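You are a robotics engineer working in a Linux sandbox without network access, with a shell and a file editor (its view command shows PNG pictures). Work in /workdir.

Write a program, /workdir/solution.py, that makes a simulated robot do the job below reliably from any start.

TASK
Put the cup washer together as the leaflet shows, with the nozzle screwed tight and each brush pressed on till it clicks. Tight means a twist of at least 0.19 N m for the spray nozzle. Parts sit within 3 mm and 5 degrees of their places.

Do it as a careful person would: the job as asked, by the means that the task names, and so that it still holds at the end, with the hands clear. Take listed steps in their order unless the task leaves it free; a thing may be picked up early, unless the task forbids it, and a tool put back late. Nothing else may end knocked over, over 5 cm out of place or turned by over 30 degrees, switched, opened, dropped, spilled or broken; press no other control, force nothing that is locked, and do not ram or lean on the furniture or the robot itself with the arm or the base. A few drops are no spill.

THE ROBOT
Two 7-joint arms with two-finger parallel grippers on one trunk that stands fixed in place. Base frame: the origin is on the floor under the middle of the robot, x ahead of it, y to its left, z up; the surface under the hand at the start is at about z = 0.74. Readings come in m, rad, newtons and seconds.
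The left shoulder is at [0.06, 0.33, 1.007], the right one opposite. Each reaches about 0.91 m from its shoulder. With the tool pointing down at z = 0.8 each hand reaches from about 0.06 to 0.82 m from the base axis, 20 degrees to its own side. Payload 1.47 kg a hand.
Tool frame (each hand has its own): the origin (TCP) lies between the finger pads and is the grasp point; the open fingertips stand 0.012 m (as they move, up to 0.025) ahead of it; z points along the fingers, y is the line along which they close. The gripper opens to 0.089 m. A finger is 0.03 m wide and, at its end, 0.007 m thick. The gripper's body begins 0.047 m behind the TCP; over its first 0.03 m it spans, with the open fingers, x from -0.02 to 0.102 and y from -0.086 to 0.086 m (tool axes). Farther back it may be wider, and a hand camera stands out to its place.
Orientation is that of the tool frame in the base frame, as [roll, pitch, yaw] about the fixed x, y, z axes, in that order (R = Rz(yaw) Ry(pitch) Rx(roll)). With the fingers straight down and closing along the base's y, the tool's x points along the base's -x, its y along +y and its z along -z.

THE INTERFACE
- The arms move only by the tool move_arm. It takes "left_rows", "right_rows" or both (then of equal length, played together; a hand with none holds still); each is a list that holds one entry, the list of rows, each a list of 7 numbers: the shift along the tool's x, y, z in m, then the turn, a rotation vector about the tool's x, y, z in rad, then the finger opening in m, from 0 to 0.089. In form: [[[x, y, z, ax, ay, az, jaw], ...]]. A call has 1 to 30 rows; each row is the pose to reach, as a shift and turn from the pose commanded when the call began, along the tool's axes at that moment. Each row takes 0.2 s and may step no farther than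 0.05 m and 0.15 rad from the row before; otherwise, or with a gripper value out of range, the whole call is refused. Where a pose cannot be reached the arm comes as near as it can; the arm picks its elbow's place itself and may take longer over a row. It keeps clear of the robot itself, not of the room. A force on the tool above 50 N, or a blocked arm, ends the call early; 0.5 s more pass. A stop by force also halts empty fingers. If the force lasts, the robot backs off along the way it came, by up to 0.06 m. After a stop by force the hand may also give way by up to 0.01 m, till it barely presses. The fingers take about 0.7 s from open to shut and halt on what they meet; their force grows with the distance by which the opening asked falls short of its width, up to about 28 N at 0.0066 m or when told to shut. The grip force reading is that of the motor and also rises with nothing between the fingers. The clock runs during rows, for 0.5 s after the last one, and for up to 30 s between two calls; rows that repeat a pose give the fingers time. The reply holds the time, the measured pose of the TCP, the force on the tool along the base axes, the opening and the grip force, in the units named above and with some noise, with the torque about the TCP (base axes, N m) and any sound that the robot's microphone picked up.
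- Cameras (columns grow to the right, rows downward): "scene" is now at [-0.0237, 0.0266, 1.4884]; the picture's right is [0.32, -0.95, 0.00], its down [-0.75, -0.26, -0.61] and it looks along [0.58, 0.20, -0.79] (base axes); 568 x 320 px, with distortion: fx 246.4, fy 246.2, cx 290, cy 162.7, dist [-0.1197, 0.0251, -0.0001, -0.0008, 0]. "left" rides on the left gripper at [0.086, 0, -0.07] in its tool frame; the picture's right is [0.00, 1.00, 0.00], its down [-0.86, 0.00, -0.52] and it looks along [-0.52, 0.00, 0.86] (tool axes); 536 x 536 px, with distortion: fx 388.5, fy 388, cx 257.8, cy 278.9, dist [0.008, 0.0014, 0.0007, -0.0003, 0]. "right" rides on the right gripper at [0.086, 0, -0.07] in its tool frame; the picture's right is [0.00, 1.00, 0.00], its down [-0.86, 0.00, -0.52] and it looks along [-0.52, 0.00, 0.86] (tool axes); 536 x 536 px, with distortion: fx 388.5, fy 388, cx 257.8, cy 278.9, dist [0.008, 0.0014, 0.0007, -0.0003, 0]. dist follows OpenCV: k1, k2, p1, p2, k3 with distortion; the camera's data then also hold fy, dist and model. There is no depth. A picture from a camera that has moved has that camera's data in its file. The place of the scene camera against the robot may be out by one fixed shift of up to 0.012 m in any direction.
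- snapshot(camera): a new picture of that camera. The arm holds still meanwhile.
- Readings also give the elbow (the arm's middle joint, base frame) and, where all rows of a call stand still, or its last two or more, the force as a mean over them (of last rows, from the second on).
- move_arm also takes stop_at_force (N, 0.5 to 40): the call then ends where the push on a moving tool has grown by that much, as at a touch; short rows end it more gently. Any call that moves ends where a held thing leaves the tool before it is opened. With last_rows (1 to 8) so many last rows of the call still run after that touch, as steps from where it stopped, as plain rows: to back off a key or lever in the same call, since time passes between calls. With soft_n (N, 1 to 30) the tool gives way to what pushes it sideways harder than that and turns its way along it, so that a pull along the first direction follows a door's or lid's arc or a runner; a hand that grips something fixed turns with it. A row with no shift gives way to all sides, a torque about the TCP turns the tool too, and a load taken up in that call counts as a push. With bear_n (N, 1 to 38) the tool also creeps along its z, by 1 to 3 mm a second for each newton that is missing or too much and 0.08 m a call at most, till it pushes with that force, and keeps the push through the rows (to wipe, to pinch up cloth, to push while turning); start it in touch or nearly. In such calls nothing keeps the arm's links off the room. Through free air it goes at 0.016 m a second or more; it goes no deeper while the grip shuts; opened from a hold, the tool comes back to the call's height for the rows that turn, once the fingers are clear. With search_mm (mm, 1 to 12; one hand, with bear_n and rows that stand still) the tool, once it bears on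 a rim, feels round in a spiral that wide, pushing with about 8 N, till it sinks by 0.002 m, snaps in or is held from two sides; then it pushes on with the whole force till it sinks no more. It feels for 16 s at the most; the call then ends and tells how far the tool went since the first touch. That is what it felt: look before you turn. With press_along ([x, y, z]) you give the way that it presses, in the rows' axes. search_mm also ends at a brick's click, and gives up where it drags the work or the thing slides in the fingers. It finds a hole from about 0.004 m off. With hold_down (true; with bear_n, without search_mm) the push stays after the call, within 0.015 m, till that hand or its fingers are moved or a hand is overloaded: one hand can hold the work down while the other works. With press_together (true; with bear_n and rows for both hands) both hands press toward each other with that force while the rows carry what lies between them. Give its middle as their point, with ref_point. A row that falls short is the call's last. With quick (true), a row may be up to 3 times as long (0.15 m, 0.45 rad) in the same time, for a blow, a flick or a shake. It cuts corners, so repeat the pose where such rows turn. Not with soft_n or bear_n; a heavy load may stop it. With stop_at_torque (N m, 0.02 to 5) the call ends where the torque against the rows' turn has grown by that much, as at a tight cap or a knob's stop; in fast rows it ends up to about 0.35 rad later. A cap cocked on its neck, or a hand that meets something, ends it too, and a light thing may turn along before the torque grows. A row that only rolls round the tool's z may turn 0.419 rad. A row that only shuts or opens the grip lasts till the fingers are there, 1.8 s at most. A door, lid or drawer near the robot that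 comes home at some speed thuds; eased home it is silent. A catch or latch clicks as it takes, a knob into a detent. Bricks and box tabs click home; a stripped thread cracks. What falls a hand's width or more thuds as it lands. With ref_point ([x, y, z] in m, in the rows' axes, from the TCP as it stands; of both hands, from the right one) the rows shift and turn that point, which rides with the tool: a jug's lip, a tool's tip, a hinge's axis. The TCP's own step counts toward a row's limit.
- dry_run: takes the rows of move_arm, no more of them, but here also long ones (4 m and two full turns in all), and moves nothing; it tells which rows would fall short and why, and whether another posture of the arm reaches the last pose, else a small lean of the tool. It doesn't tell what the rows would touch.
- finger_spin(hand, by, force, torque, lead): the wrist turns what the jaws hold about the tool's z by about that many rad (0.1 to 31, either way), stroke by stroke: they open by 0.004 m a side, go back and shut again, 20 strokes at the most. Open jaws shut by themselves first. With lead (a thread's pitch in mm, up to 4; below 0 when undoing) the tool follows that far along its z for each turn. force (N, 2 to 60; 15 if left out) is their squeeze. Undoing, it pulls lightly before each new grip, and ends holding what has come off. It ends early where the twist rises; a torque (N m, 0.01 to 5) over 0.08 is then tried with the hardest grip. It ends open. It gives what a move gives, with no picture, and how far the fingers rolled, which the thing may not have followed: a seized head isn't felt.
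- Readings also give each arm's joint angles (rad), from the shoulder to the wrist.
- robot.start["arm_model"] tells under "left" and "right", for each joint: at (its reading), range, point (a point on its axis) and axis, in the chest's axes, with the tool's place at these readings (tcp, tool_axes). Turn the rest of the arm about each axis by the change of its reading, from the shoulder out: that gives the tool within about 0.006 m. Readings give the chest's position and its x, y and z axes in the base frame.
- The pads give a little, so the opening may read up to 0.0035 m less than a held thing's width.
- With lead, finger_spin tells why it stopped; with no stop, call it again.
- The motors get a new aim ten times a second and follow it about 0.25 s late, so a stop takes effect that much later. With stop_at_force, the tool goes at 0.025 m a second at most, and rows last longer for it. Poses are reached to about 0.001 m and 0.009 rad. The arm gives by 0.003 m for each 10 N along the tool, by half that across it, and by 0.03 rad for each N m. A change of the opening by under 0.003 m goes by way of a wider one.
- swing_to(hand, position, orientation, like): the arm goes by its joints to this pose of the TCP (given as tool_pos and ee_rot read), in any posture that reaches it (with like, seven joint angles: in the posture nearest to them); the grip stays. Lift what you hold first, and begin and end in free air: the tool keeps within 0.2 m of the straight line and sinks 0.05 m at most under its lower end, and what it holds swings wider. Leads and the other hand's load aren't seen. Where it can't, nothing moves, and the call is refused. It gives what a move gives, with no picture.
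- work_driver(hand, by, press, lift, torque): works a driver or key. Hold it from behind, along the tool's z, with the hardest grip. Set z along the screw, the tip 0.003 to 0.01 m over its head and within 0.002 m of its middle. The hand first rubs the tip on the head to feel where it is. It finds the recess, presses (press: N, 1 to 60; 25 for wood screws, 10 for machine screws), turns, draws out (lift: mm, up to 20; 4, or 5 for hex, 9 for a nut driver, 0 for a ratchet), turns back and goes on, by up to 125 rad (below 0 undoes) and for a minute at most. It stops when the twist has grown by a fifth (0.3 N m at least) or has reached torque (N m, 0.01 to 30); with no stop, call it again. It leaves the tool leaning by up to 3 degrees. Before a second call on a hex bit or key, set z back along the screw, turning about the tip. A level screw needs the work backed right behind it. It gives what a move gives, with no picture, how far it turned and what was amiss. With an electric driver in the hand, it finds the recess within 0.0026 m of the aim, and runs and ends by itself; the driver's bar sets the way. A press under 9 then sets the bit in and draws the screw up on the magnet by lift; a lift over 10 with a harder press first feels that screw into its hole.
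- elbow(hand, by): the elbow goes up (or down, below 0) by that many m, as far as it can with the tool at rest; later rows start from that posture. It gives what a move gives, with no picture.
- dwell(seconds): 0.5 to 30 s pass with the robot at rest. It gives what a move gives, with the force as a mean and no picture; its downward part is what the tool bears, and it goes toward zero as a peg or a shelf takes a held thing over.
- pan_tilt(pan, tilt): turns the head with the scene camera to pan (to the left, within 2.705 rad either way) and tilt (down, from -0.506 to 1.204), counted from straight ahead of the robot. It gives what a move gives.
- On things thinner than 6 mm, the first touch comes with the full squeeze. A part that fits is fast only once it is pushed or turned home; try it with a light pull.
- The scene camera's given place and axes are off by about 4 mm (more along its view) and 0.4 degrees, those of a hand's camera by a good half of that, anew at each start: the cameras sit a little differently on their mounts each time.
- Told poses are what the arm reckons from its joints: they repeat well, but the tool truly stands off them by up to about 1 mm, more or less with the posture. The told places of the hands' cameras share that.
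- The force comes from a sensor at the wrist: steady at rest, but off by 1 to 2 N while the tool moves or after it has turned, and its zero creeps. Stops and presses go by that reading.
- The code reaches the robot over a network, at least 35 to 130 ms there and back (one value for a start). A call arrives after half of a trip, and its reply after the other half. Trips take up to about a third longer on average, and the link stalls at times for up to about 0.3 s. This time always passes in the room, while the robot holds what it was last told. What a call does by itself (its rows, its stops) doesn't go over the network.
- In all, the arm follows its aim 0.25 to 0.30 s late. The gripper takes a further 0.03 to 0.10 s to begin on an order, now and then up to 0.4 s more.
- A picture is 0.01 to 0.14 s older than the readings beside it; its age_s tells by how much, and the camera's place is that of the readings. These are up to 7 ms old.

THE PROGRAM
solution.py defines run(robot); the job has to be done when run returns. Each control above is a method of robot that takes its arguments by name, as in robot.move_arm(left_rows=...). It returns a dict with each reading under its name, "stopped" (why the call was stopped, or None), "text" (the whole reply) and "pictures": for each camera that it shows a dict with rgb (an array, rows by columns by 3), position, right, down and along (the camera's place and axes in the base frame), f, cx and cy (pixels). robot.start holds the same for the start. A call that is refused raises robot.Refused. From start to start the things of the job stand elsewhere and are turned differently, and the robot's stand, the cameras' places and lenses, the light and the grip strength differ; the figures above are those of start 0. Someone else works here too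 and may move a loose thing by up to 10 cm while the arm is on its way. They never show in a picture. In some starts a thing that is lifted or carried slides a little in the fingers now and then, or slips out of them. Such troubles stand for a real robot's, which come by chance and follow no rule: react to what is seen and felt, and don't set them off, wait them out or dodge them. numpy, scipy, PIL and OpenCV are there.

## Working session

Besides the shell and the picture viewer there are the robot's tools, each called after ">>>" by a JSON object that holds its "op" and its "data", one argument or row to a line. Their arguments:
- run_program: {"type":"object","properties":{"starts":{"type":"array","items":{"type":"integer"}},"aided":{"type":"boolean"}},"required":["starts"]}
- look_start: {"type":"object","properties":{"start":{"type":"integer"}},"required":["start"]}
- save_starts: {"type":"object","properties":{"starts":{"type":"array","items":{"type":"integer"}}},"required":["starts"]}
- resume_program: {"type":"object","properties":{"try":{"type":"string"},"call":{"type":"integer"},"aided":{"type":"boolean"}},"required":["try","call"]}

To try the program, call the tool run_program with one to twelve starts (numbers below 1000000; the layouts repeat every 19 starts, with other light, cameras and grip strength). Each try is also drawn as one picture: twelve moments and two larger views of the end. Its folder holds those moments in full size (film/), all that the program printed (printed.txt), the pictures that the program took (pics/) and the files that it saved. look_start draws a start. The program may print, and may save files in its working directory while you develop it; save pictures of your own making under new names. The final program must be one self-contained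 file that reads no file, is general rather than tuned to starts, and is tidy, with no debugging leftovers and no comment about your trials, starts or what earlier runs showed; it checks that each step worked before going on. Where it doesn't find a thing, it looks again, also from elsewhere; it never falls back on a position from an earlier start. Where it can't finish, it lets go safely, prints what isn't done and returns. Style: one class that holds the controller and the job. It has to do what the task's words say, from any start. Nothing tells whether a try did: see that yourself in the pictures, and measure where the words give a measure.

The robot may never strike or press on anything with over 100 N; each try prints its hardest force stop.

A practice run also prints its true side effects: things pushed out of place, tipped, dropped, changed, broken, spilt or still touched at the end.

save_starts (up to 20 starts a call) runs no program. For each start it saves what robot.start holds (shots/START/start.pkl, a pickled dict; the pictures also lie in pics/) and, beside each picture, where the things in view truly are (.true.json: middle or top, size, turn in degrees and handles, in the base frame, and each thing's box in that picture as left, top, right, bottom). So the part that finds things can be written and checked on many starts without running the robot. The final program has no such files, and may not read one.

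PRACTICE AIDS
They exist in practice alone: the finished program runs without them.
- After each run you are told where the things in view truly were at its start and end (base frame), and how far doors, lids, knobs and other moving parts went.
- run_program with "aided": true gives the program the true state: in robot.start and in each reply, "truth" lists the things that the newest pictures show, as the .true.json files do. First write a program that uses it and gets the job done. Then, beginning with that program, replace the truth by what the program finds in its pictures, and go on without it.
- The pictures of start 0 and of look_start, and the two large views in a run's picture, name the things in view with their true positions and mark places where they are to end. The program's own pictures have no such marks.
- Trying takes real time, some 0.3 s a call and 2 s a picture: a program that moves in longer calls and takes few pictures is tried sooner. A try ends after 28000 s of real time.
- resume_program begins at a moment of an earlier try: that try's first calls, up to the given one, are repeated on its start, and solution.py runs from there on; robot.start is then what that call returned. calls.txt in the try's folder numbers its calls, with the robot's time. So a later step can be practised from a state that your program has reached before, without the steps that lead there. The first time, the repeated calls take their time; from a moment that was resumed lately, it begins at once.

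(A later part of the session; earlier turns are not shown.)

```bash
cd /workdir && cat src/job.py
```

```text
    # ------------------------------------------------------------------ surveying the table

    def clear_hands(self):
        """Park the right hand out of the way, and bring the left one up with its camera facing outward."""
        start = self.posture("right")
        above, parked = start.copy(), start.copy()
        above[2] = max(start[2], TABLE + 0.31)
        parked[:3] = SHOULDER["right"] + [0.3, -0.09, 0.09]
        parked[3] = np.clip(start[3], -2.1, 2.1)
        self.follow(np.array([start, above, parked]), 0.04, "right")
        start = self.posture()
        above = np.r_[start[0], min(start[1] - 0.04, SHOULDER["left"][1]), TABLE + 0.36, start[3:]]
        ready = unpacked(pose(SHOULDER["left"] + [0.42, -0.05, 0.11], attitude(0, 0.35)), 0)
        if not self.follow(np.array([start, above, ready]), 0.04):
            raise RuntimeError("the left arm could not get over the table")
        self.swing(self.swivelled())

    def overview(self, x, y):
        """Take a picture from high over this spot of the table."""
        goal = pose([x - 0.09, y, TABLE + 0.38], attitude(0, 0.35))
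        while stretch(goal) > REACH:
            goal.p += 0.05 * (SHOULDER["left"] - goal.p) * [1, 1, 0]
        self.travel(goal)
        return self.snapshot()

    def find_base(self):
        """Find the washer's base, and at which of its ends the basin lies."""
        x, y = self.tool().p[:2] + [0.09, 0]
        for ahead, left in ((0, 0), (0, -0.2), (0.1, -0.05), (-0.1, -0.05), (0, -0.45)):
            view = self.overview(x + ahead, y + left)
            self.balance(view)
            found = self.seek([view], PLATE, view.place, 0.4)
            if found.score > PLATE.enough:
                ends = [found, pose(placed(found, [0.1764, 0, 0]), yaw=yaw_of(found) + np.pi)]
                rim = lathe(*[(r, 0.03) for r in np.arange(0.042, 0.056, 0.002)])
                self.plate = max(ends, key=lambda end: self.share(view, "dots", placed(end, rim)))
                return view
        raise RuntimeError("the washer's base was not found")

    def map_room(self, views):
        """Model the wall along the table's left edge, and the leaflet or whatever else leans back behind the base."""
        post = self.plate.p
        grid, table, _ = self.top_view(views, "table", pose(post), 0.5, 0.005)
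        pale = self.top_view(views, "pale", pose(post), 0.5, 0.005)[1]
        x, y = grid[:, 0, 0], grid[0, :, 1]
        beyond = (table[np.abs(x - post[0] + 0.05) < 0.12].mean(0) < 0.3) & (y > post[1] + 0.07)
        edge = y[beyond].min(initial=y[-1])
        self.wall = edge + 0.02
        self.room = [[post[0], self.wall + 1, 0, 2, 1, 0, 3, 0]]
        local = placed(inverse(self.plate), grid)
        base = (np.abs(local[..., 1]) < 0.09) & (np.abs(local[..., 0] - 0.088) < 0.022)
        paper = np.uint8((table < 0.3) & (pale > 0.5) & ~base & (grid[..., 0] > post[0] + 0.06))
        paper = cv2.morphologyEx(paper, cv2.MORPH_OPEN, np.ones((3, 3))) > 0
        for band in np.arange(y[0], edge, 0.03):
            rows = paper[:, np.abs(y - band) < 0.018].any(1)
            if rows.any():
                self.room.append([x[rows].min() + 0.2, band, 0, 0.203, 0.018, 0, TABLE + 0.27, 0.5])

    def survey(self):
        """Map the table and make a first note of where every part lies."""
        views = [self.find_base()]
        views += [self.overview(self.plate.p[0], self.plate.p[1] - right) for right in (0.03, 0.32)]
        self.plate = self.fit(views[:2], PLATE, self.plate, [0.01, 0.01, 0, 0, 0, 0.05])
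        self.map_room(views)
        self.spot_rest(views)
        if self.rest:
            self.count_brushes(views[-1])
        for part in self.parts[:3]:
            self.spot(part, views)
        self.calibrate(views[1:])

    def calibrate(self, views):
        """Look at the base from all sides, to learn both its exact pose and how the camera sits on the hand."""
        stands = [(0.146, 0.23, -90), (0, 0.15, -100), (0, 0.15, -10), (0, 0.15, 80), (0, 0.15, 150), (0.146, 0.23, 90)]
        for x, height, heading in stands:
            goal = pose(placed(self.plate, [x, 0, height]), attitude(np.radians(heading)))
            while stretch(goal) > REACH:
                goal.p[0] -= 0.01
            self.travel(goal)
            self.settle_elbow()
            views = views + [self.snapshot()]
        self.plate = self.fit(views, PLATE, self.plate, [0.01, 0.01, 0, 0, 0, 0.03],
                              reaches=(14, 10, 7, 4, 3, 3), calibrate=True)
        if self.plate.quality < 0.6:
            raise RuntimeError("the washer's base could not be measured")
        seats = [[0, 0, 0.020], [0, 0, 0.036], [0, 0, 0.058]] + [[x, 0, DECK] for x in BASE_PEGS]
        for part, seat in zip(self.parts, seats):
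            part.seat = joined(self.plate, pose(seat))

    # ------------------------------------------------------------------ finding the small parts

    def support(self, point):
        """The height over the table of what a loose part would lie on at this point."""
        x, y, _ = placed(inverse(self.plate), point)
        if np.hypot(x, y) < 0.045:
            return 0.023 if self.parts[0].done else 0.02
        return DECK if -0.059 < x < 0.236 and abs(y) < 0.058 else 0.0

    def spot(self, part, views):
        """Note the best match for a small part in these wide pictures."""
        matches = []
        for view in views:
            shun = list(self.decoys)
            for _ in range(3):
                found = self.seek([view], part.shape, view.place + 0.4 * view.axes[2], 0.35, shun=shun)
                if found.score < part.shape.enough:
                    break
                if part.shape is not NOZZLE or self.metallic(view, found):
                    matches.append(found)
                    break
                shun.append(found.p)
        part.frame = max(matches, key=lambda match: match.score, default=None)

    def metallic(self, view, frame):
        """Tell brass from yellow plastic: seen from above, its flank is darker than what it stands on."""
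        flank, ground = (self.project(view, placed(frame, lathe(*[(r, z) for r in radii])))
                         for radii, z in (((0.005, 0.007, 0.009, 0.011), 0.012), ((0.025, 0.03), 0.0)))
        flank = flank[self.sample(self.look(view, "brass"), flank) > 0.9]
        own, around = (self.sample(self.look(view, "light"), pixels) for pixels in (flank, ground))
        return len(own) > 0 and np.percentile(own, 30) < 0.97 * np.percentile(around, 60)

    def wide_views(self):
        """Fresh pictures of the whole table, then from other sides of what may have been hidden."""
        x, y = self.plate.p[:2]
        self.set_jaw(OPEN)
        yield [self.overview(x, y - right) for right in (0.03, 0.32)]
        for heading in np.radians([-90, 90]):
            for ahead, right in ((-0.14, -0.03), (0.02, 0.0), (0.0, 0.3), (-0.16, 0.25), (-0.08, 0.5)):
                yield [self.look_at(np.array([x + ahead, y - right, TABLE]), 0.38, heading)]

    def search(self, part):
        """Look for a small part: from close by along the base if it may have fallen against that, then all over."""
        self.set_jaw(OPEN)
        if self.retrying and part.shape is not NOZZLE:
            for x, side in ((0, 1), (0.15, 1), (0.15, -1), (0, -1)):
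                near = placed(self.plate, [x, 0, DECK])
                part.frame = self.leaning(self.look_at(near, 0.22, side * np.pi / 2), part.shape, near)
                if part.frame:
                    return
        for views in self.wide_views():
            self.spot(part, views)
            if part.frame:
                return
        self.decoys = []
        raise RuntimeError(f"the {part.shape.name} was not found")

    def disregard(self, part):
        self.decoys.append(part.frame.p)
        part.frame = None

    def inspect(self, part):
        """Measure a small part from close by; tell how far that is from where it was thought to be."""
        view, shape, before = self.snapshot(), part.shape, part.frame
        if apart(before, part.seat) < 0.05:
            part.frame = self.seated(view, part)
            if part.frame:
                return 0.0
        found = self.seek([view], shape, before.p, 0.14, before.p[2] - TABLE, self.decoys)
        found = self.seek([view], shape, found.p, 0.08, self.support(found.p), self.decoys)
        fits = [self.measure(view, shape, found, shape.slack)] if found.score > shape.enough else []
        if self.retrying and shape is not NOZZLE:
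            fits.append(self.leaning(view, shape, before.p))
        part.frame = surest(fits, 0.45)
        if not part.frame and found.score > shape.enough:
            if apart(found, before) > 0.015:
                part.frame = found
            else:
                self.decoys.append(found.p)
        return apart(part.frame, before) if part.frame else np.inf

    def seated(self, view, part):
        """The part's pose if the picture shows it down on the post, else None.

        The star also has to be turned right, with an allowance for the nozzle dragging it clockwise later.
        """
        shape, seat = part.shape, part.seat
        found = self.seek([view], shape, seat.p, 0.08, seat.p[2] - TABLE)
        if found.score < shape.enough or apart(found, seat) > 0.006:
            return None
        found = self.measure(view, shape, found, np.array(shape.slack) * [1, 1, 0.3, 1, 1, 1])
        if found.quality < 0.45 or np.linalg.norm(found.p - seat.p) > 0.0028 or tilt_of(found) > 0.07:
            return None
        part.done = shape is not STAR or -0.04 < wrap(6 * (yaw_of(found) - yaw_of(seat))) / 6 < 0.06
        return found

    def approach_part(self, part):
        """Bring the open fingers just over a small part, following it until two looks agree; give the grip."""
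        for _ in range(10):
            if not part.frame:
                self.search(part)
            self.set_jaw(part.shape.jaw)
            grip = self.best(self.grips(part), part.shape.jaw, 0.08, skip=part)
            if not grip:
                self.disregard(part)
                continue
            self.travel(raised(grip, 0.08))
            shift = self.inspect(part)
            if part.done:
                return None
            if shift < 0.004:
                self.move(backed(self.nearest_grip(part), 0.028))
                if self.inspect(part) < 0.002:
                    return self.nearest_grip(part)
                self.rise(0.05)
        raise RuntimeError(f"the {part.shape.name} could not be pinned down")

    def size_up(self, part):
        """Find a nozzle that may have fallen, and measure from four sides how it lies."""
        self.set_jaw(OPEN)
        for _ in range(8):
            if not part.frame:
                self.search(part)
            near = middle(part.frame, NOZZLE)
            view = self.look_at(near, 0.28, self.posture()[3]) if self.in_sight(near) else None
            found = view and self.seek([view], NOZZLE, near, 0.2, self.support(near), self.decoys)
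            if not found or found.score < NOZZLE.enough:
                found = part.frame
            part.frame, near = found, middle(found, NOZZLE)
            if not self.in_sight(near):
                self.disregard(part)
                continue
            headings = bearing(near) + np.radians([135, 45, -45, -135]) * np.sign(self.posture()[3] + 1e-6)
            part.frame = self.any_way_up([self.look_at(near, 0.17, heading) for heading in headings], near)
            if part.frame:
                sunk = placed(part.frame, NOZZLE.solids[0])[:, 2].min() - TABLE - self.support(near)
                part.frame.p[2] -= sunk * (sunk < 0.007)
                return
            if hasattr(found, "score"):
                self.decoys.append(found.p)
        raise RuntimeError("the nozzle could not be made out")

    def in_sight(self, point):
        return self.best(self.viewpoints(point, 0.17, 0.0), OPEN, room=0.018) is not None

    # ------------------------------------------------------------------ finding the brushes

    def spot_rest(self, views):
        found = self.seek(views, REST, views[-1].place + 0.4 * views[-1].axes[2], 0.4)
        self.rest = found if found.score > REST.enough else None

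    def count_brushes(self, view):
        """Note which brush stands on which peg of the rest: around a bare peg there is bright wood."""
        waiting = [part for part in self.parts[3:] if not part.done]
        for part in waiting:
            part.frame = None
        top = placed(self.rest, block(np.linspace(-0.115, 0.115, 24), [-0.022, 0, 0.022], [DECK]))
        bright = np.percentile(self.sample(self.look(view, "light"), self.project(view, top)), 80)
        for x in REST_PEGS:
            foot = joined(self.rest, pose([x, 0, DECK]))
            ring = placed(foot, lathe((0.01, 0), (0.014, 0)))
            if self.share(view, "wood", ring) < 0.85 or self.share(view, "light", ring) < 0.4 * bright:
                blue = self.share(view, "blue", placed(foot, lathe((0.008, 0.06), (0.008, 0.1)))) > 0.15
                free = [part for part in waiting if not part.frame and (blue or part.shape is SHORT_BRUSH)]
                if free:
                    free[0].frame = foot

    def fit_rest(self, views, reaches):
        brushes = [placed(part.frame, lathe((0.028, 0), (0.028, part.shape.height)))
                   for part in self.parts[3:] if part.frame]
        return self.fit(views, REST, self.rest, [0.008, 0.008, 0, 0, 0, 0.04], brushes, reaches)

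    def measure_rest(self, side):
        """Look at the rest from one of its long sides, where both its ends show; give the picture if it fits."""
        if not self.rest:
            for views in self.wide_views():
                self.spot_rest(views)
                if self.rest:
                    break
            else:
                raise RuntimeError("the brush rest was not found")
        before = self.rest
        view = self.look_at(before.p, 0.4, yaw_of(before) + side * np.pi / 2)
        self.spot_rest([view])
        if not self.rest:
            return None
        for reaches in ((20, 12, 7), (7, 4, 3, 3)):
            self.count_brushes(view)
            self.rest = self.fit_rest([view], reaches)
        self.count_brushes(view)
        return view if self.rest.quality > 0.55 and apart(self.rest, before) < 0.04 else None

    def approach_brush(self, part):
        """Bring the open fingers just over a brush on the rest, as two looks agree on it; give the grip."""
        self.set_jaw(part.shape.jaw)
        for side in (1, 1, -1, 1, -1, 1):
            beside = self.measure_rest(side)
            if beside and part.frame:
                self.travel(raised(self.choose(self.grips(part), part.shape.jaw, 0.06, 0.0, part), 0.06))
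                above = self.snapshot()
                again = self.fit_rest([above], (12, 7, 4, 3))
                if again.quality > 0.45 and apart(again, self.rest) < 0.003:
< truncated lines 293-299 >
...------------------------------ handling parts

    @staticmethod
    def grip(part, heading, tilt):
        """The tool's pose for a grip across the part's axis, with the fingers' lower corners kept off the table."""
        shape = part.shape
        upright = pose(part.frame.p, part.frame.R @ turn(-yaw_of(part.frame) * UP))
        lean = upright.R if tilt_of(upright) > 0.05 else np.eye(3)
        axes = lean @ attitude(heading, tilt)
        height = shape.grasp + (0.013 * abs(np.sin(tilt)) if shape.ahead else 0)
        goal = pose(placed(upright, height * UP) - shape.ahead * axes[:, 2], axes)
        goal.way, goal.effort = lean[:, 2], 1.6 * abs(tilt) + 0.4 * tilt_of(goal)
        return goal

    def grips(self, part):
        tilts = (0, 10, -10, 20, -20) + ((30, -30) if part.shape in BRUSHES else ())
        return [self.grip(part, heading, tilt)
                for tilt in np.radians(tilts) for heading in np.radians(np.arange(-180, 180, 7.5))]

    def nearest_grip(self, part):
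        """The grip on the part as it lies now that is turned most like the tool."""
        return max(self.grips(part), key=lambda grip: np.sum(grip.R * self.tool().R))

    def pinches(self, part):
        """Grips on the knurl of a nozzle that lies any way up; square, deep ones that can right it far take least."""
        axis, knurl = part.frame.R[:, 2], placed(part.frame, [0, 0, 0.0065])
        floor, goals = placed(part.frame, NOZZLE.solids[0])[:, 2].min(), []
        for heading, tilt in product(range(0, 360, 15), (-30, -20, -10, 0, 15, 30)):
            axes = attitude(np.arctan2(axis[1], axis[0]) + np.radians(heading), np.radians(tilt))
            across, askew, along = axis @ axes
            upright = np.arctan2(across, -along)
            for depth, aside in product((0.007, 0.005, 0.003, 0.001, -0.002), (0, -0.004, 0.004, -0.008, 0.008)):
                goal = pose(knurl - axes @ [aside, 0, NOZZLE.ahead - depth], axes)
                goal.way, covered = UP, depth + 0.0065 * abs(along)
                goal.effort = (6 * abs(askew) + 2 * abs(upright - np.clip(upright, *TILTS)) + 0.3 * tilt_of(goal)
                               + 300 * max(0.008 - covered, 0) + 50 * abs(aside))
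                if covered > 0.003 and placed(goal, FINGER_ENDS)[:, 2].min() > floor + 0.002:
                    goals.append(goal)
        return goals

    def take(self, part, grip, play=0.004):
        """Close the fingers on the part and lift it off what it stands on."""
        shape = part.shape
        self.move(backed(grip, (self.tool().p - grip.p) @ grip.way - 0.003))
        self.move(grip, 0.004, stop_at_force=5)
        if np.linalg.norm(self.tool().p - grip.p) > 0.0035:
            raise RuntimeError(f"the fingers met something beside the {shape.name}")
        self.set_jaw(0.0)
        if abs(self.width() - shape.width) > play:
            raise RuntimeError(f"the fingers did not close properly on the {shape.name}")
        part.source, part.hold = self.tool(), joined(inverse(self.tool()), part.frame)
        part.hold.p[1] -= middle(part.hold, shape)[1]
        self.load, part.done = part, False
        on_post = apart(part.frame, self.plate) < 0.06
        self.rise(max(0.032 + SLIDE * (shape in BRUSHES), on_post * (TABLE + POST_TOP + 0.01 - part.frame.p[2])), 0.006)

    def lay_down(self, part, ahead, left):
        """Set the held part on the table near this spot, counted from the post, as upright as it will stay."""
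        shape, goals = part.shape, []
        upright = np.arctan2(part.hold.R[0, 2], -part.hold.R[2, 2])
        for lean, heading in product(np.radians([0, 15, 28, 40, 88, 128, 180]), np.radians(range(-140, 141, 20))):
            tilt = upright - np.sign(upright) * lean
            if TILTS[0] < tilt < TILTS[1] and (shape is NOZZLE or lean == 0):
                tool = pose(np.zeros(3), attitude(heading, tilt))
                inner = joined(tool, part.hold)
                bottom = placed(inner, np.vstack(shape.solids))[:, 2].min()
                lowest = min(bottom, placed(tool, FINGER_ENDS)[:, 2].min())
                for x, y in product((-0.02, 0, 0.02), (-0.08, -0.04, 0, 0.03, 0.06)):
                    spot = self.plate.p + [ahead + x, left + y, 0] - [*middle(inner, shape)[:2], lowest]
                    goals.append(pose(spot, tool.R))
                    goals[-1].effort = (2 * lean + 0.5 * abs(tilt) + 100 * (bottom - lowest) + 4 * np.hypot(x, y)
                                        + 2 * max(-tool.R[1, 2], 0))
        goal = self.choose(goals, shape.width + 0.02, 0.03, room=0.012)
        self.travel(raised(goal, 0.03))
        self.move(raised(goal, 0.008), 0.006)
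        self.move(goal, 0.002, stop_at_force=3)
        self.release()

    def held(self):
        """The pose of the part in the hand, measured anew in a picture."""
        part, shape = self.load, self.load.shape
        expected = joined(self.tool(), part.hold)
        if shape in BRUSHES:
            return expected
        view = self.snapshot()
        found = self.measure(view, shape, expected, shape.slack)
        if found.quality < 0.6:
            slides = [pose(expected.p + slide * view.tool.R[:, 0], expected.R) for slide in (-0.008, 0, 0.008)]
            slack = np.array(shape.slack) * [1, 1, 2, 4, 4, 2]
            found = surest([self.measure(view, shape, start, slack) for start in slides], 0.4)
        if not found:
            raise RuntimeError(f"the {shape.name} could not be made out between the fingers")
        part.hold = joined(inverse(view.tool), found)
        return found

    def line_up(self, part, entry):
        """Carry the held part to just over the height entry, upright and right over its seat; give the tool's pose."""
        shape, seat = part.shape, part.seat

        def setting(steps):
            return joined(pose(seat.p, yaw=yaw_of(seat) + steps * shape.pitch), inverse(part.hold))

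        height = entry + 0.012 + SLIDE * (shape in BRUSHES) - seat.p[2]
        prefer = np.pi / 2 if shape is NOZZLE else None
        self.held()
        settings = [setting(steps) for steps in range(round(2 * np.pi / shape.pitch))]
        self.load = None
        try:
            goal = self.choose(settings, shape.width + 0.02, height + 0.02, prefer, part)
        finally:
            self.load = part
        self.travel(raised(goal, height + 0.006))
        for _ in range(4):
            self.move(raised(goal, height))
            frame = self.held()
            goal = setting(round((yaw_of(frame) - yaw_of(seat)) / shape.pitch))
            if apart(frame, seat) < 0.0015 and np.trace(goal.R.T @ self.tool().R) > 3 - 0.03 ** 2:
                return goal
        raise RuntimeError(f"the {shape.name} would not line up")

    def insert(self, part, entry):
        """Lower the held part onto its post or peg; where it lands on top, try again close by.

        A brush may have slid in the fingers, so only its click tells that it is on.
        """
        goal, brush = self.line_up(part, entry), part.shape in BRUSHES
        depth = entry - part.seat.p[2]
        above = depth + 0.005 + SLIDE * brush
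        offsets = [np.zeros(3)] + [radius * attitude(angle)[:, 0] for radius, count in ((0.002, 6), (0.004, 10))
                                   for angle in np.arange(count) * 2 * np.pi / count]
        self.clicked = False
        for offset in offsets:
            self.move(pose(goal.p + offset + above * UP, goal.R))
            before, left = np.inf, above
            while left > 0.002 and left < before - 0.0003 and not (brush and self.clicked):
                self.move(raised(self.tool(), -left - 0.002), 0.003 if brush else 0.002, stop_at_force=4 + 2 * brush)
                before, left = left, self.tool().p[2] - goal.p[2]
            if self.press(left < depth - 0.008) if brush else left < max(0.5 * depth, depth - 0.008):
                return
            self.rise(above - left if brush else 0.005)
        raise RuntimeError(f"the {part.shape.name} would not go on")

    def press(self, entered):
        """Press the held brush down, harder if it is surely on its peg; tell whether it clicked."""
        for force in (12, 18, 25) if entered else (13,):
            self.stay(6, bear_n=force, press_along=(-UP @ self.tool().R).tolist())
            if self.clicked:
                break
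        return self.clicked

    def release(self):
        """Open the fingers and take them up and away from what they held."""
        part, self.load = self.load, None
        if part:
            part.frame = joined(self.tool(), part.hold)
        self.set_jaw(part.shape.width + 0.02 if part else max(self.jaw["left"], min(OPEN, self.width() + 0.02)))
        self.rise(0.08)

    def let_go(self):
        """After a setback, put what is held back where it came from, and get the hand and the arm free."""
        cramped = "blocked" in (self.state.get("stopped") or "") or abs(self.state["left_joint angles"][4]) > 2
        try:
            if self.load:
                source, above = self.load.source, 0.035 + SLIDE * (self.load.shape in BRUSHES)
                self.rise(above)
                self.travel(raised(source, above))
                self.move(raised(source, -0.002), 0.002, stop_at_force=4)
        except (RuntimeError, self.robot.Refused):
            if self.load:
                self.move(raised(self.tool(), -0.2), 0.004, stop_at_force=4)
        finally:
            if self.load or self.jaw["left"] == 0 or self.clearance() < 0.012:
                self.release()
        if cramped:
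            self.travel(pose(SHOULDER["left"] + [0.42, -0.2, 0.11], attitude(0)))
            self.swing(self.swivelled())

    # ------------------------------------------------------------------ the job

    def put_on_post(self, part):
        grip = self.approach_part(part)
        if part.done:
            return
        self.take(part, grip)
        self.insert(part, TABLE + POST_TOP)
        self.release()
        self.settle_elbow()
        self.inspect(part)
        if not part.done:
            raise RuntimeError(f"the {part.shape.name} is not seated on the post")

    def stand_up(self, part):
        """Get the nozzle upright again, on the post or in the open; each grip turns it a part of the way."""
        star = self.parts[1]
        for _ in range(8):
            self.size_up(part)
            upright, off_post = part.frame.R[2, 2] > 0.99, apart(part.frame, self.plate)
            part.done = upright and off_post < 0.003
            if part.done or (upright and off_post > 0.075 and part.frame.p[2] < TABLE + DECK + 0.001):
                return
            self.set_jaw(0.036)
            grip = self.best(self.pinches(part), 0.036, 0.05, skip=part)
            if grip:
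                self.travel(raised(grip, 0.05))
                self.take(part, grip, 0.007)
                self.lay_down(part, -0.15, 0.0)
            elif off_post < 0.06 and star.done:
                grip = self.choose(self.grips(star), STAR.jaw, 0.05, skip=star)
                self.travel(raised(grip, 0.05))
                self.take(star, grip)
                self.lay_down(star, -0.14, -0.11)
            else:
                raise RuntimeError("the nozzle lies where the fingers cannot take it")
        raise RuntimeError("the nozzle would not stand upright")

    def tighten(self, start):
        """Turn the nozzle down, always from the same pose; tell whether it has withstood the twist twice.

        Weak fingers slide on the knurl, so after the length of the thread the twist asked for sinks to the least.
        """
        withstood = 0
        for twist in np.interp(range(30), [15, 22], TWISTS):
            self.move(start, 0.01)
            self.move(start)
            stop = self.call("finger_spin", hand="left", by=2.0, force=15, torque=float(twist), lead=1.5)["stopped"]
            withstood += "rose to the torque" in (stop or "")
            if withstood == 2 or (stop and "rose to the torque" not in stop):
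                break
        return withstood == 2

    def screw_on(self, part):
        """Set the nozzle on the post and screw it tight, with the camera clear of the leaflet."""
        if self.retrying:
            self.stand_up(part)
            if not part.done:
                self.parts[1].done = False
                self.put_on_post(self.parts[1])
        if not part.done:
            self.put_on_post(part)
        start = pose(self.plate.p + 0.082 * UP, attitude(bearing(self.plate.p) + ROLL_LIMIT))
        self.set_jaw(0.038)
        self.travel(raised(start, 0.05))
        self.settle_elbow()
        tight = self.tighten(start)
        self.stay()
        self.rise(0.06)
        down = self.measure(self.snapshot(), NOZZLE, raised(self.plate, NOZZLE_TIGHT), NOZZLE.slack)
        if not (tight and down.quality > 0.45 and apart(down, self.plate) < 0.002):
            raise RuntimeError("the nozzle is not screwed down tight")

    def press_on(self, part):
        self.take(part, self.approach_brush(part))
        self.insert(part, TABLE + PEG_TOP)
        part.done = True
        self.release()
        part.frame = part.seat

    def persist(self, step, *arguments):
        """Do a step; after a setback get the hand free and begin it again, a few times."""
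        deadline = self.state["time_s"] + PATIENCE
        for attempt in range(10):
            self.retrying = attempt > 0
            if self.state["time_s"] > deadline:
                break
            try:
                if self.retrying:
                    self.let_go()
                return step(*arguments)
            except (RuntimeError, self.robot.Refused) as setback:
                print(f"Setback: {setback}.")
        self.let_go()
        raise RuntimeError("too many setbacks")

    def run(self):
        strainer, star, nozzle, tall, inner, outer = self.parts
        steps = [("find the washer's base", self.survey),
                 ("put the strainer on", self.put_on_post, strainer),
                 ("put the star on", self.put_on_post, star),
                 ("screw the nozzle tight", self.screw_on, nozzle),
                 ("press the tall brush on", self.press_on, tall),
                 ("press the inner short brush on", self.press_on, inner),
                 ("press the outer short brush on", self.press_on, outer)]
        try:
            self.clear_hands()
            while steps:
                self.persist(*steps[0][1:])
                steps.pop(0)
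            print("The cup washer is put together.")
        except (RuntimeError, self.robot.Refused) as setback:
            print(f"Gave up: {setback}. Not done: {'; '.join(step[0] for step in steps)}.")
        try:
            if self.plate:
                self.overview(self.plate.p[0], self.plate.p[1] - 0.1)
        except (RuntimeError, self.robot.Refused) as setback:
            print(f"The hand stays where it is: {setback}.")
```

```bash
cd /workdir && cat src/vision.py src/find.py
```

```text
    # ------------------------------------------------------------------ pictures

    def snapshot(self):
        picture = self.robot.snapshot(camera="left")["pictures"]["left"]
        return self.view_of(picture, self.tool(), self.width())

    def view_of(self, picture, tool, opening):
        """Bundle a hand camera's picture with its geometry and the area that the fingers cover."""
        u, _, v = np.linalg.svd(np.array([picture["right"], picture["down"], picture["along"]], float))
        view = SimpleNamespace(
            rgb=cv2.GaussianBlur(np.float32(picture["rgb"]), (0, 0), 0.7), looks={}, tool=tool,
            place=np.array(picture["position"], float), axes=u @ v, dist=picture.get("dist", [0.0] * 5),
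            focal=np.array([picture["f"], picture.get("fy", picture["f"])]),
            centre=np.array([picture["cx"], picture["cy"]]))
        half, tip = opening / 2, fingertip(opening)
        finger = [block([-0.0155, 0.0155], [half, half + 0.0075], [tip, tip - 0.02]),
                  block([-0.0155, 0.0155], [half, half + 0.0125], [tip - 0.016, tip - 0.06]),
                  np.r_[block([-0.016, 0.016], [half, half + 0.02], [tip - 0.042]),
                        block([-0.02, 0.02], [min(half, 0.012), half + 0.04], [-0.05])]]
        view.fingers = self.shadow(view, [placed(tool, part * [1, side, 1]) for part in finger for side in (1, -1)])
        return view

    def camera(self, view, mount=None):
        """The camera's place and axes, corrected for how it sits on its mount."""
        mount = self.mount if mount is None else mount
        return view.place + view.tool.R @ mount[:3], view.axes @ turn(view.tool.R @ mount[3:]).T

    def project(self, view, points, mount=None):
        place, axes = self.camera(view, mount)
        local = (np.asarray(points) - place) @ axes.T
        flat = np.clip(local[..., :2] / np.maximum(local[..., 2:], 1e-3), -6, 6)
        x, y = flat[..., 0], flat[..., 1]
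        k1, k2, p1, p2, k3 = view.dist
        square = np.minimum(x * x + y * y, 1.5)
        gain = 1 + square * (k1 + square * (k2 + square * k3)) + 2 * (p1 * y + p2 * x)
        return np.stack([x * gain + p2 * square, y * gain + p1 * square], -1) * view.focal + view.centre

    def shadow(self, view, solids):
        """The pixels that these convex solids cover."""
        mask = np.zeros(view.rgb.shape[:2], np.float32)
        for solid in solids:
            cv2.fillConvexPoly(mask, cv2.convexHull(np.int32(np.round(16 * self.project(view, solid)))), 1, shift=4)
        return mask

    @staticmethod
    def sample(image, pixels, outside=0.0):
        return map_coordinates(image, [pixels[..., 1], pixels[..., 0]], order=1, cval=outside)

    def balance(self, view):
        """Take the light's colour cast from the green table top."""
        red, green, blue = np.log(view.rgb + 6).transpose(2, 0, 1)
        table = (green - (red + blue) / 2 > 0.08) & (np.abs(red - blue) < 0.5) & (green > np.log(50))
        if table.sum() > 2000:
            self.cast = float(np.median((red - blue)[table])) / 2

    def look(self, view, name):
        """A feature picture that is high on one kind of surface."""
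        if name not in view.looks:
            red, green, blue = np.log(view.rgb + 6).transpose(2, 0, 1)
            red, blue = red - green - self.cast, blue - green + self.cast
            lit = ramp(view.rgb.max(2), 12, 30)
            grey, spot = view.rgb.mean(2), np.ones((17, 17))
            neutral = ramp(np.abs(red - blue), 0.3, 0.18) * ramp(red + blue, 0.3, 0.15)
            view.looks[name] = np.float32({
                "table": lambda: ramp(red + blue, -0.06, -0.14) * ramp(np.abs(red - blue), 0.36, 0.24) * lit,
                "pale": lambda: ramp(red + blue, -0.17, -0.05) * neutral * ramp(grey, 40, 90),
                "light": lambda: grey,
                "dark": lambda: -np.log(view.rgb[..., :2].mean(2) + 6),
                "bright": lambda: (view.rgb @ [1, -0.8, 1]) / 150,
                "wood": lambda: ramp(red, 0.0, 0.13) * ramp(red, 0.5, 0.35) * ramp(blue, 0.0, -0.1) * lit,
                "grain": lambda: (view.rgb @ [1.5, -1, 0]) / 100,
                "red": lambda: ramp(red, 0.1, 0.5) * ramp(blue + 0.5 * red, -0.2, 0.05) * lit,
                "brass": lambda: ramp(red - blue, 0.25, 0.75) * ramp(blue + 0.5 * red, 0.0, -0.2) * lit,
                "blue": lambda: ramp(blue - red, 0.25, 0.7) * lit,
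                "dots": lambda: ramp(cv2.morphologyEx(np.log(grey + 6), cv2.MORPH_BLACKHAT, spot), 0.1, 0.8),
                "specks": lambda: ramp(np.maximum(*(pits(np.log(grey + 6), blur) for blur in (1.2, 2.2))), 0.01, 0.08),
            }[name]())
        return view.looks[name]

    # ------------------------------------------------------------------ fitting shapes to pictures

    def outline(self, view, shape, frame, covers):
        """Points of the shape's visible outline in its own frame, and their outward normals in the picture."""
        points, onward = [], []
        for solid in shape.solids:
            hull = cv2.convexHull(np.float32(self.project(view, placed(frame, solid))), returnPoints=False)[:, 0]
            corners = solid[np.r_[hull, hull[0]]]
            along = np.r_[0, np.cumsum(np.linalg.norm(np.diff(corners, axis=0), axis=1))]
            stations = np.arange(0, along[-1] - 1e-4, 0.001)
            points.append(np.stack([np.interp(stations, along, c) for c in corners.T], 1))
            onward.append(np.stack([np.interp(stations + 1e-4, along, c) for c in corners.T], 1))
        points, onward = np.vstack(points), np.vstack(onward)
        pixels = self.project(view, placed(frame, points))
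        tangents = self.project(view, placed(frame, onward)) - pixels
        normals = tangents[:, ::-1] * [1, -1] / (np.linalg.norm(tangents, axis=1, keepdims=True) + 1e-9)
        hidden = view.fingers + self.shadow(view, [placed(frame, s) for s in shape.hides] + list(covers))
        seen = sum(self.sample(hidden, pixels + k * normals, 1.0) for k in (-3, 0, 3)) < 0.5
        seen &= points[:, 2] >= shape.sill
        if shape.look != "dots":
            silhouette = self.shadow(view, [placed(frame, s) for s in shape.solids])
            seen &= self.sample(silhouette, pixels + 2.5 * normals) < 0.5
        return points[seen], pixels[seen], normals[seen]

    def edges(self, view, shape, frame, covers, reach):
        """Search the picture along the outline's normals, up to reach pixels to either side."""
        points, pixels, normals = self.outline(view, shape, frame, covers)
        steps = np.arange(-reach - 4, reach + 4.1, 0.25)
        profiles = self.sample(self.look(view, shape.look), pixels[:, None] + steps[:, None] * normals[:, None])
        if shape.look == "dots":
            response = gaussian_filter1d(profiles, 6, axis=1) - 1.4 * gaussian_filter1d(profiles, 24, axis=1) / 2
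        else:
            response = -16 * gaussian_filter1d(profiles, 4, axis=1, order=1)
        best = np.argmax(response * ramp(np.abs(steps), 2.5 * reach, 0.5 * reach) * (np.abs(steps) <= reach), axis=1)
        strength = ramp(response[np.arange(len(best)), best], 0.08, 0.4)
        bleed = 0.5 if shape.look in ("red", "brass", "blue") else 0.0
        return points, normals, pixels + (steps[best, None] - bleed) * normals, strength

    def fit(self, views, shape, frame, slack, covers=(), reaches=(12, 7, 4, 3, 3), calibrate=False, extra=()):
        """Refine a pose, within its slack (three shifts, three turns); also tell what share of the outline fits.

        Pairs of a view and a further shape in the same frame may be given as extra.
        """
        sights = [(view, shape) for view in views] + list(extra)
        scale = np.r_[slack, np.repeat([0.002, 0.004], 3) * calibrate]
        mount, change = self.mount, np.zeros(12)

        def guess(values):
            values = values * scale
            return pose(frame.p + values[:3], turn(values[3:6]) @ frame.R), mount + values[6:]

        def misses(values):
            moved, seat = guess(values)
            return np.concatenate([((self.project(view, placed(moved, points), seat) - found) * normals).sum(1)
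                                   for (view, _), (points, normals, found, _) in zip(sights, marks)])

        for reach in reaches:
            moved, self.mount = guess(change)
            marks = [self.edges(*sight, moved, covers, reach) for sight in sights]
            strength = np.concatenate([mark[3] for mark in marks])
            for _ in range(4):
                miss = misses(change)
                slopes = np.stack([(misses(change + 0.01 * e) - miss) * 100 if s else 0 * miss
                                   for e, s in zip(np.eye(12), scale)], 1)
                weighted = slopes.T * 0.3 * strength / (1 + (4 * miss / reach) ** 2)
                change = change - np.linalg.solve(weighted @ slopes + np.eye(12), weighted @ miss + change)
        moved, self.mount = guess(change)
        moved.quality = float(np.sum(strength * (np.abs(misses(change)) < 1.5)) / max(len(strength), 25))
        return moved

    # ------------------------------------------------------------------ finding things

    def share(self, view, look, points):
        """The mean of a feature where these points appear."""
        return self.sample(self.look(view, look), self.project(view, points)).mean()

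    def top_view(self, views, look, plane, half, cell):
        """A feature as seen square on to a plane: the grid, the feature's highest value, and where it was seen."""
        grid = placed(plane, square(half, cell))
        value, seen = np.zeros((2, *grid.shape[:2]), np.float32)
        for view in views:
            pixels = self.project(view, grid)
            clear = self.sample(1 - view.fingers, pixels)
            value = np.maximum(value, clear * self.sample(self.look(view, look), pixels))
            seen = np.maximum(seen, clear)
        return grid, value, seen

    @staticmethod
    def stencil(shape, yaw):
        """The shape's footprint and the border around it, as two averaging kernels."""
        size = int(np.ceil((max(np.linalg.norm(s[:, :2], axis=1).max() for s in shape.solids) + 0.014) / shape.cell))
        inside = np.zeros((2 * size + 1, 2 * size + 1), np.float32)
        for solid in shape.solids:
            flat = (solid @ turn(yaw * UP).T)[:, 1::-1] / shape.cell + size
            hull = cv2.convexHull(np.int32(np.round(16 * flat)))
            if shape is STRAINER:
                cv2.polylines(inside, [hull], True, 1, 2, shift=4)
            else:
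                cv2.fillConvexPoly(inside, hull, 1, shift=4)
        gap = distance_transform_edt(inside == 0) * shape.cell
        border = np.float32((gap > 0) & (gap < 0.0035) if shape is STRAINER else (gap > 0.003) & (gap < 0.013))
        return inside / inside.sum(), border / border.sum()

    def seek(self, views, shape, centre, half, lift=0.0, shun=(), lean=(0, 0, 0)):
        """The pose near centre at which the shape's footprint best matches its colour, with a score up to 1."""
        axes = turn(lean)
        plane = pose([*centre[:2], TABLE + lift] + shape.level * axes[:, 2], axes)
        grid, value, seen = self.top_view(views, shape.colour, plane, half, shape.cell)
        allowed = np.ones(value.shape, bool)
        for spot in shun:
            allowed &= np.linalg.norm(grid[..., :2] - spot[:2], axis=2) > 0.025
        best = pose(centre)
        best.score = -1.0
        for yaw in np.radians(shape.turns):
            inside, border = self.stencil(shape, yaw)
            within = cv2.filter2D(value, -1, inside, borderType=cv2.BORDER_CONSTANT)
            around = cv2.filter2D(value + 0.1 * (1 - seen), -1, border, borderType=cv2.BORDER_CONSTANT)
            if shape is STRAINER:
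                score = 1.5 * (within - around) / (within + around + 0.08)
            else:
                score = within - around * (3 if shape is NOZZLE else 1)
            index = np.unravel_index(np.argmax(score * allowed), score.shape)
            if score[index] > best.score:
                best = pose(grid[index] - shape.level * axes[:, 2], axes @ turn(yaw * UP))
                best.score = float(score[index])
        return best

    def leaning(self, view, shape, near):
        """Fit a flat part that may lean on something, its lowest edge on the table or the base; None if none fits."""
        grid, value, _ = self.top_view([view], shape.colour, pose([*near[:2], TABLE + 0.02]), 0.15, 0.001)
        density = cv2.GaussianBlur(value * ramp(np.linalg.norm(grid - near, axis=2), 0.16, 0.06), (0, 0), 20)
        near = grid[np.unravel_index(np.argmax(density), density.shape)]
        leans = [(0, 0), *np.radians(list(product((12, 24, 36, 48), range(0, 360, 30))))]
        for _ in range(2):
            matches = [self.seek([view], shape, near, 0.08, floor + shape.radius * np.sin(tilt),
                                 lean=tilt * attitude(heading)[:, 0]) for floor in (0, 0.02) for tilt, heading in leans]
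            matches.sort(key=lambda match: -match.score)
            near = matches[0].p
        slack = np.array(shape.slack) * [1, 1, 3, 4, 4, 1]
        fits = [self.measure(view, shape, self.measure(view, shape, match, slack), slack)
                for match in matches[:5] if match.score > shape.enough]
        return surest([fit for fit in fits if tilt_of(fit) < 0.95], 0.7)

    def orifice(self, views, top, reach, rises=(0.0,)):
        """Seek the nozzle's spray hole, a dot darker than all around it, near top; give its place and its clarity."""
        offsets, found = square(reach + 0.003, 0.0002), []
        shifts = np.int32(np.round(13 * lathe((1, 0))[::2, :2]))
        for rise in rises:
            grid, contrasts = top + rise * UP + offsets, []
            for view in views:
                core = cv2.GaussianBlur(self.sample(self.look(view, "dark"), self.project(view, grid)), (0, 0), 3)
                contrasts.append(core - np.max([np.roll(core, shift, (0, 1)) for shift in shifts], 0))
            contrast = np.median(contrasts, 0) * (np.linalg.norm(offsets, axis=2) < reach)
            index = np.unravel_index(np.argmax(contrast), contrast.shape)
            found.append((grid[index], contrast[index]))
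        place, contrast = max(found, key=lambda match: match[1])
        return place, float(ramp(contrast, 0.1, 0.25))

    def measure(self, view, shape, frame, slack):
        """Fit an upright small part in a close picture; the quality runs from 0 to 1."""
        reach = 0.003 * view.focal[0] / np.linalg.norm(frame.p - view.place) if shape is STRAINER else 12
        found = self.fit([view], shape, frame, slack, reaches=(reach, 6, 4, 3, 3))
        if shape is STRAINER:
            found.quality = min(1.0, found.quality / 0.4)
        if shape is NOZZLE:
            top = placed(found, [0, 0, SPRAY_HOLE])
            place, clarity = self.orifice([view], top, 0.005)
            found.p, found.quality = found.p + place - top, clarity * float(ramp(found.quality, 0.05, 0.25))
        return found

    def lump(self, views, near):
        """The middle of the brass lump near a point: where the lines of sight to it meet."""
        weights, sums = 0.01 * np.eye(3), 0.01 * near
        for view in views:
            found = self.seek([view], NOZZLE, near, 0.05, near[2] - TABLE - NOZZLE.level)
            sight = found.p + NOZZLE.level * UP - self.camera(view)[0]
            across = (np.eye(3) - np.outer(sight, sight) / (sight @ sight)) * max(found.score, 0) ** 2
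            weights, sums = weights + across, sums + across @ self.camera(view)[0]
        return np.linalg.solve(weights, sums)

    def grooved(self, views, frame):
        """How clearly the grooves of the knurl run along the axis of a nozzle in this pose, from -1 to 1."""
        knurl = lathe(*[(0.0124, z) for z in (0.003, 0.006, 0.009)])
        normals, axis, changes = (knurl * [1, 1, 0] / 0.0124) @ frame.R.T, frame.R[:, 2], np.zeros(2)
        for view in views:
            facing = normals @ (view.place - frame.p) > 0.5 * np.linalg.norm(view.place - frame.p)
            points = placed(frame, knurl[facing])
            for i, step in enumerate((0.0005 * axis, 0.0005 * np.cross(axis, normals[facing]))):
                shades = self.sample(self.look(view, "dark"), self.project(view, [points - step, points + step]))
                changes[i] += np.minimum(np.abs(shades[1] - shades[0]), 0.2).sum()
        return (changes[1] - changes[0]) / (changes.sum() + 0.5)

    def any_way_up(self, views, near):
        """Fit a fallen nozzle, by its spray hole if that shows and else by its outline and bore; None if none fits."""
        centre = self.lump(views, near)
        tip, clarity = self.orifice(views, centre, 0.011, np.arange(0.004, 0.016, 0.001))
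        axis = (tip - centre) / np.linalg.norm(tip - centre)
        if clarity > 0.45 and axis[2] > 0.5:
            axes = np.eye(3) if axis[2] > 0.93 else turn(np.cross(UP, axis) / np.sinc(np.arccos(axis[2]) / np.pi))
            return pose(tip - SPRAY_HOLE * axes[:, 2], axes)
        fits = []
        for heading, tilt in [(0, 180), *product(range(0, 360, 30), (90, 128))]:
            axes = Rotation.from_euler("ZY", [heading, tilt], degrees=True).as_matrix()
            start = pose(centre - 0.009 * axes[:, 2], axes)
            bores = [(view, BORE) for view in views
                     if (start.p - view.place) @ axes[:, 2] > 0.25 * np.linalg.norm(start.p - view.place)]
            fits.append(self.fit(views, NOZZLE, start, [0.004] * 3 + [0.1] * 3, reaches=(10, 6, 4, 3), extra=bores))
            fits[-1].quality += 0.4 * self.grooved(views, fits[-1])
        return surest(fits, 0.5)
```

```bash
cd /workdir && cat build.py tmp/ed.py src/dev.py && sed -n 285,303p src/job.py && cat tmp/t47.py
```

```text
import sys
r=lambda n:open(f'/workdir/src/{n}.py').read()
body=r('head')+'\n\nclass CupWasher:\n    """The arm\'s controller, the vision and the job."""\n\n'+r('motion')+r('vision')+r('find')+r('job')
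open('/workdir/tmp/lib.py','w').write(body)
open('/workdir/solution.py','w').write(body+(r('dev') if 'dev' in sys.argv else '\n\ndef run(robot):\n    CupWasher(robot).run()\n'))
for i,l in enumerate(body.split('\n')):
    if len(l)>120: print('long',i+1,len(l),l.strip()[:60])
print(len(body.split('\n')),'lines')
def sub(fn,a,b):
    fn='/workdir/src/'+fn+'.py'
    s=open(fn).read(); assert s.count(a)==1,(fn,a,s.count(a)); open(fn,'w').write(s.replace(a,b))
def method(fn,name,new):
    """replace a whole method"""
    import re
    fn='/workdir/src/'+fn+'.py'; s=open(fn).read()
    m=re.search(r'^(    @staticmethod\n)?    def '+name+r'\(.*?(?=^    def |^    @|^    # ---|\Z)',s,re.S|re.M); assert m,name
    open(fn,'w').write(s[:m.start()]+new+('\n' if m.end()<len(s) and new else '')+s[m.end():])


class Dev(CupWasher):
    def __init__(s, robot):
        super().__init__(robot); s.k=0; s.out=open('log.txt','w'); s.truth=robot.start.get('truth',[]); s.elb=9; s.tag='survey'; s.notes=[]
    def log(s,*a): print('%6.1f'%s.state['time_s'],*a,file=s.out,flush=True)
    def call(s,control,**k):
        try: return super().call(control,**k)
        finally:
            ex=[l[:170] for l in s.state['text'].split('\n') if not l.startswith(('time_s','left_','right_','chest','head','stops so far','hardest')) and 'joints allow' not in l and 'changed by as much' not in l]
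            s.j5=max(getattr(s,'j5',0),abs(s.state['left_joint angles'][4])*bool(s.room))
            if s.room: s.elb=min(s.elb,s.room[0][1]-1-s.state['left_elbow'][1])
            if ex: s.log('  !',control,ex,np.round(s.tool().p,4),'w',s.width(),'tq',s.state['left_torque'][2])
            for l in ex:
                if 'leant' in l or 'blocked' in l or 'out of reach' in l: s.notes.append('%.0f %s'%(s.state['time_s'],l[:70]))
    def swing(s,j):
        a=np.round(s.state['left_joint angles'],2); super().swing(j); s.log('   swing',a,'->',np.round(j,2),'got',np.round(s.state['left_joint angles'],2),'elbow %.3f'%(s.wall-s.state['left_elbow'][1])); s.sw=getattr(s,'sw',0)+1
    def snapshot(s):
        import json,sys
        o=s.robot.snapshot(camera='left'); p=o['pictures']['left']; s.truth=o.get('truth',[]); s.k+=1
        tag=s.tag+'_'+sys._getframe(1).f_code.co_name
        cv2.imwrite(f'd{s.k:03d}_{tag}.png',p['rgb'][:,:,::-1])
        d={k:(np.asarray(v).tolist()) for k,v in p.items() if k!='rgb'}
        d.update(truth=s.truth,tool=s.state['left_tool_pos'],rot=s.state['left_ee_rot'],width=s.width(),mount=s.mount.tolist(),cast=s.cast,plate=s.plate and [*s.plate.p,yaw_of(s.plate)],hold=s.load and [s.load.hold.p.tolist(),s.load.hold.R.tolist()])
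        json.dump(d,open(f'd{s.k:03d}_{tag}.json','w'))
        s.log('  pic',s.k,tag,np.round(s.tool().p,3),'hd %.0f tilt %.0f'%(np.degrees(s.posture()[3]),np.degrees(tilt_of(s.tool()))),'J3 %.2f'%s.state['left_joint angles'][2])
        return s.view_of(p,s.tool(),s.width())
    def cmp(s,what,part,f):
        if f is None: return s.log(what,part.shape.name,None)
        c=placed(f,[0,0,part.shape.height/2]); T=[t for t in s.truth if t['name'].endswith(part.shape.name)]
        t=min(T,key=lambda t:np.linalg.norm(t['centre']-c)) if T else None
        s.log(what,part.shape.name,np.round(f.p,4),'yaw %.1f tilt %.1f q %.2f s %.2f'%(np.degrees(yaw_of(f)),np.degrees(tilt_of(f)),getattr(f,'quality',-1),getattr(f,'score',-1)),t and ('err',np.round((c-t['centre'])*1000,1),t['yaw'],t['tilt']))
    def inspect(s,part):
        r=super().inspect(part); s.cmp('inspect %.4f done=%s'%(r,part.done),part,part.frame); return r
    def spot(s,part,views):
        super().spot(part,views); s.cmp('spot',part,part.frame)
    def held(s):
        if s.load.shape in BRUSHES and 'DEVPIC': s.snapshot()
        f=super().held(); s.cmp('held',s.load,f); return f
    def size_up(s,part):
        super().size_up(part); a=part.frame.R[:,2]; s.cmp('SIZED T%.0f H%.0f'%(np.degrees(np.arccos(a[2])),np.degrees(np.arctan2(a[1],a[0]))),part,part.frame); s.notes.append('T%.0f'%np.degrees(np.arccos(a[2])))
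    def release(s):
        if s.load:
            f=joined(s.tool(),s.load.hold); s.log('   release',s.load.shape.name,np.round(middle(f,s.load.shape)-s.plate.p,4),'T%.0f'%np.degrees(np.arccos(f.R[2,2])),'tool hd %.0f tilt %.0f'%(np.degrees(s.posture()[3]),np.degrees(np.arcsin(s.tool().R[2,0]))),'F',s.state['left_force'],'J',s.state['left_joint angles'])
        super().release()
    def take(s,part,grip,*a):
        s.cmp('take',part,part.frame); s.log('   grip hd %.0f tilt %.0f gap %.3f effort %.1f'%(np.degrees(yaw_of(grip)),np.degrees(np.arcsin(grip.R[2,0])),s.gaps(grip,s.body(s.jaw['left']),s.obstacles(part)).min(),getattr(grip,'effort',0)))
        super().take(part,grip,*a); s.log('   took',np.round(part.source.p-grip.p,4),'w',s.width(),'g',s.state['left_grip_force'])
    def insert(s,part,entry):
        t=s.state['time_s']; super().insert(part,entry); f=joined(s.tool(),part.hold); s.log('inserted',part.shape.name,np.round((f.p-part.seat.p)*1000,1),'tool',np.round((f.p-part.seat.p)*[1,1,0]@s.tool().R*1000,1)[:2],'F',s.state['left_force'])
    def rise(s,h,step=0.02):
        if h==0.005: s.notes.append('peck '+s.tag); s.log('   peck',np.round((joined(s.tool(),s.load.hold).p-s.load.seat.p)*1000,1))
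        super().rise(h,step)
    def fit_rest(s,views,reaches):
        f=super().fit_rest(views,reaches); s.log('   rest',len(views),np.round(f.p[:2],4),'%.1f q%.2f'%(np.degrees(yaw_of(f)),f.quality),[p.frame is not None for p in s.parts[3:]]); return f
    def calibrate(s,views):
        super().calibrate(views); s.log('plate',np.round(s.plate.p,4),'%.2f q%.2f'%(np.degrees(yaw_of(s.plate)),s.plate.quality),'mount',np.round(s.mount*1000,1),'wall %.3f'%(s.room[0][1]-1-s.plate.p[1]),'leaflet','%.3f'%min([r[0]-r[3]-s.plate.p[0] for r in s.room[1:]],default=9))
    def measure(s,view,shape,frame,slack):
        f=super().measure(view,shape,frame,slack); s.log('     meas',np.round((f.p-frame.p)*1000,1),'q%.2f'%f.quality); return f
    def move(s,goal,step=0.02,**k):
        r=super().move(goal,step,**k)
        if k and s.load and s.load.seat: s.log('   push',np.round((joined(s.tool(),s.load.hold).p-s.load.seat.p)*1000,1),s.state['left_force'])
        return r
    def follow(s,way,step,hand='left',**k):
        if len(way)>10: s.log('   travel',np.round(way[-1,:3],3),'top %.3f'%way[:,2].max(),'hd %.0f'%np.degrees(way[-1,3]))
        r=super().follow(way,step,hand,**k)
        if len(way)>3: s.log('     elbow %.3f'%(s.wall-s.state['left_elbow'][1]),np.round(s.state['left_joint angles'],2))
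        return r
    def persist(s,step,*a):
        if a: s.tag=a[0].shape.name.split()[0]
        s.log('STEP',step.__name__,s.tag); return super().persist(step,*a)
    def let_go(s):
        s.log('SETBACK'); super().let_go()


def run(robot):
    d=Dev(robot); d.run(); print('elbow %.3f J5 %.2f t %.0f pics %d'%(d.elb,d.j5,d.state['time_s'],d.k),'swings',d.sw,'star pecks',d.notes.count('peck star'),[n for n in d.notes if 'peck star' not in n][:14])
        self.set_jaw(part.shape.jaw)
        for side in (1, 1, -1, 1, -1, 1):
            beside = self.measure_rest(side)
            if beside and part.frame:
                self.travel(raised(self.choose(self.grips(part), part.shape.jaw, 0.06, 0.0, part), 0.06))
                above = self.snapshot()
                again = self.fit_rest([above], (12, 7, 4, 3))
                if again.quality > 0.45 and apart(again, self.rest) < 0.003:
                    self.rest = self.fit_rest([beside, above], (4, 3, 3))
                    self.count_brushes(beside)
                    if part.frame:
                        return self.nearest_grip(part)
        raise RuntimeError(f"no {part.shape.name} was found on the rest")

    # ------------------------------------------------------------------ handling parts

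    @staticmethod
    def grip(part, heading, tilt):
        """The tool's pose for a grip across the part's axis, with the fingers' lower corners kept off the table."""
import glob,json,re,numpy as np
for r in sorted(glob.glob('/workdir/runs/032_*')):
    try: L=open(r+'/log.txt').read()
    except: continue
    fs=sorted(glob.glob(r+'/d*nozzle*.json')); k=[i for i,f in enumerate(fs) if 'screw_on' in f]
    if not k: continue
    ys=[]
    for f in fs[k[0]-1:k[0]+1]:
        T=json.load(open(f))['truth']; ys.append([next((t['yaw'] for t in T if n in t['name']),np.nan) for n in ('nozzle','star')])
    sp=re.findall(r"strokes: (\d)",L); g=re.findall(r"took .* g ([\d.]+)",L); ro=re.findall(r"rolled: ([\d.]+)",L)
    d=(np.array(ys[0])-ys[1]+180)%360-180
    print(r[-12:],'nozzle past',d[0],'star',d[1],'spins',len(sp),''.join(sp)[11:],'grip',g[0],'rolled %.2f'%sum(map(float,ro)))
```

```bash
cd /workdir && python tmp/t47.py; ls runs | tail -12; grep -n "finger_spin" runs/032_*_8/log.txt 2>/dev/null | cut -c1-330 | tail -18
```

```text
032_start113 nozzle past 16.0 star 2.0 spins 23 233333322332 grip 21.8 rolled 42.81
032_start115 nozzle past 13.0 star 0.0 spins 14 232 grip 27.8 rolled 25.48
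032_start119 nozzle past 14.0 star 0.0 spins 14 232 grip 27.7 rolled 25.48
032_start120 nozzle past 14.0 star 0.0 spins 15 2332 grip 24.6 rolled 27.65
032_start121 nozzle past 13.0 star 0.0 spins 14 232 grip 27.9 rolled 25.46
032_start122 nozzle past 14.0 star 0.0 spins 14 232 grip 27.3 rolled 25.46
032_start123 nozzle past 14.0 star 1.0 spins 14 242 grip 28.6 rolled 25.50
032_start124 nozzle past 12.0 star 1.0 spins 14 233 grip 27.7 rolled 27.09
/032_start16 nozzle past 14.0 star 1.0 spins 20 222333332 grip 21.9 rolled 37.12
s/032_start8 nozzle past 16.0 star 3.0 spins 26 223333333233332 grip 19.9 rolled 48.52
030_start114
031_start113
032_start113
032_start115
032_start119
032_start120
032_start121
032_start122
032_start123
032_start124
032_start16
032_start8
```

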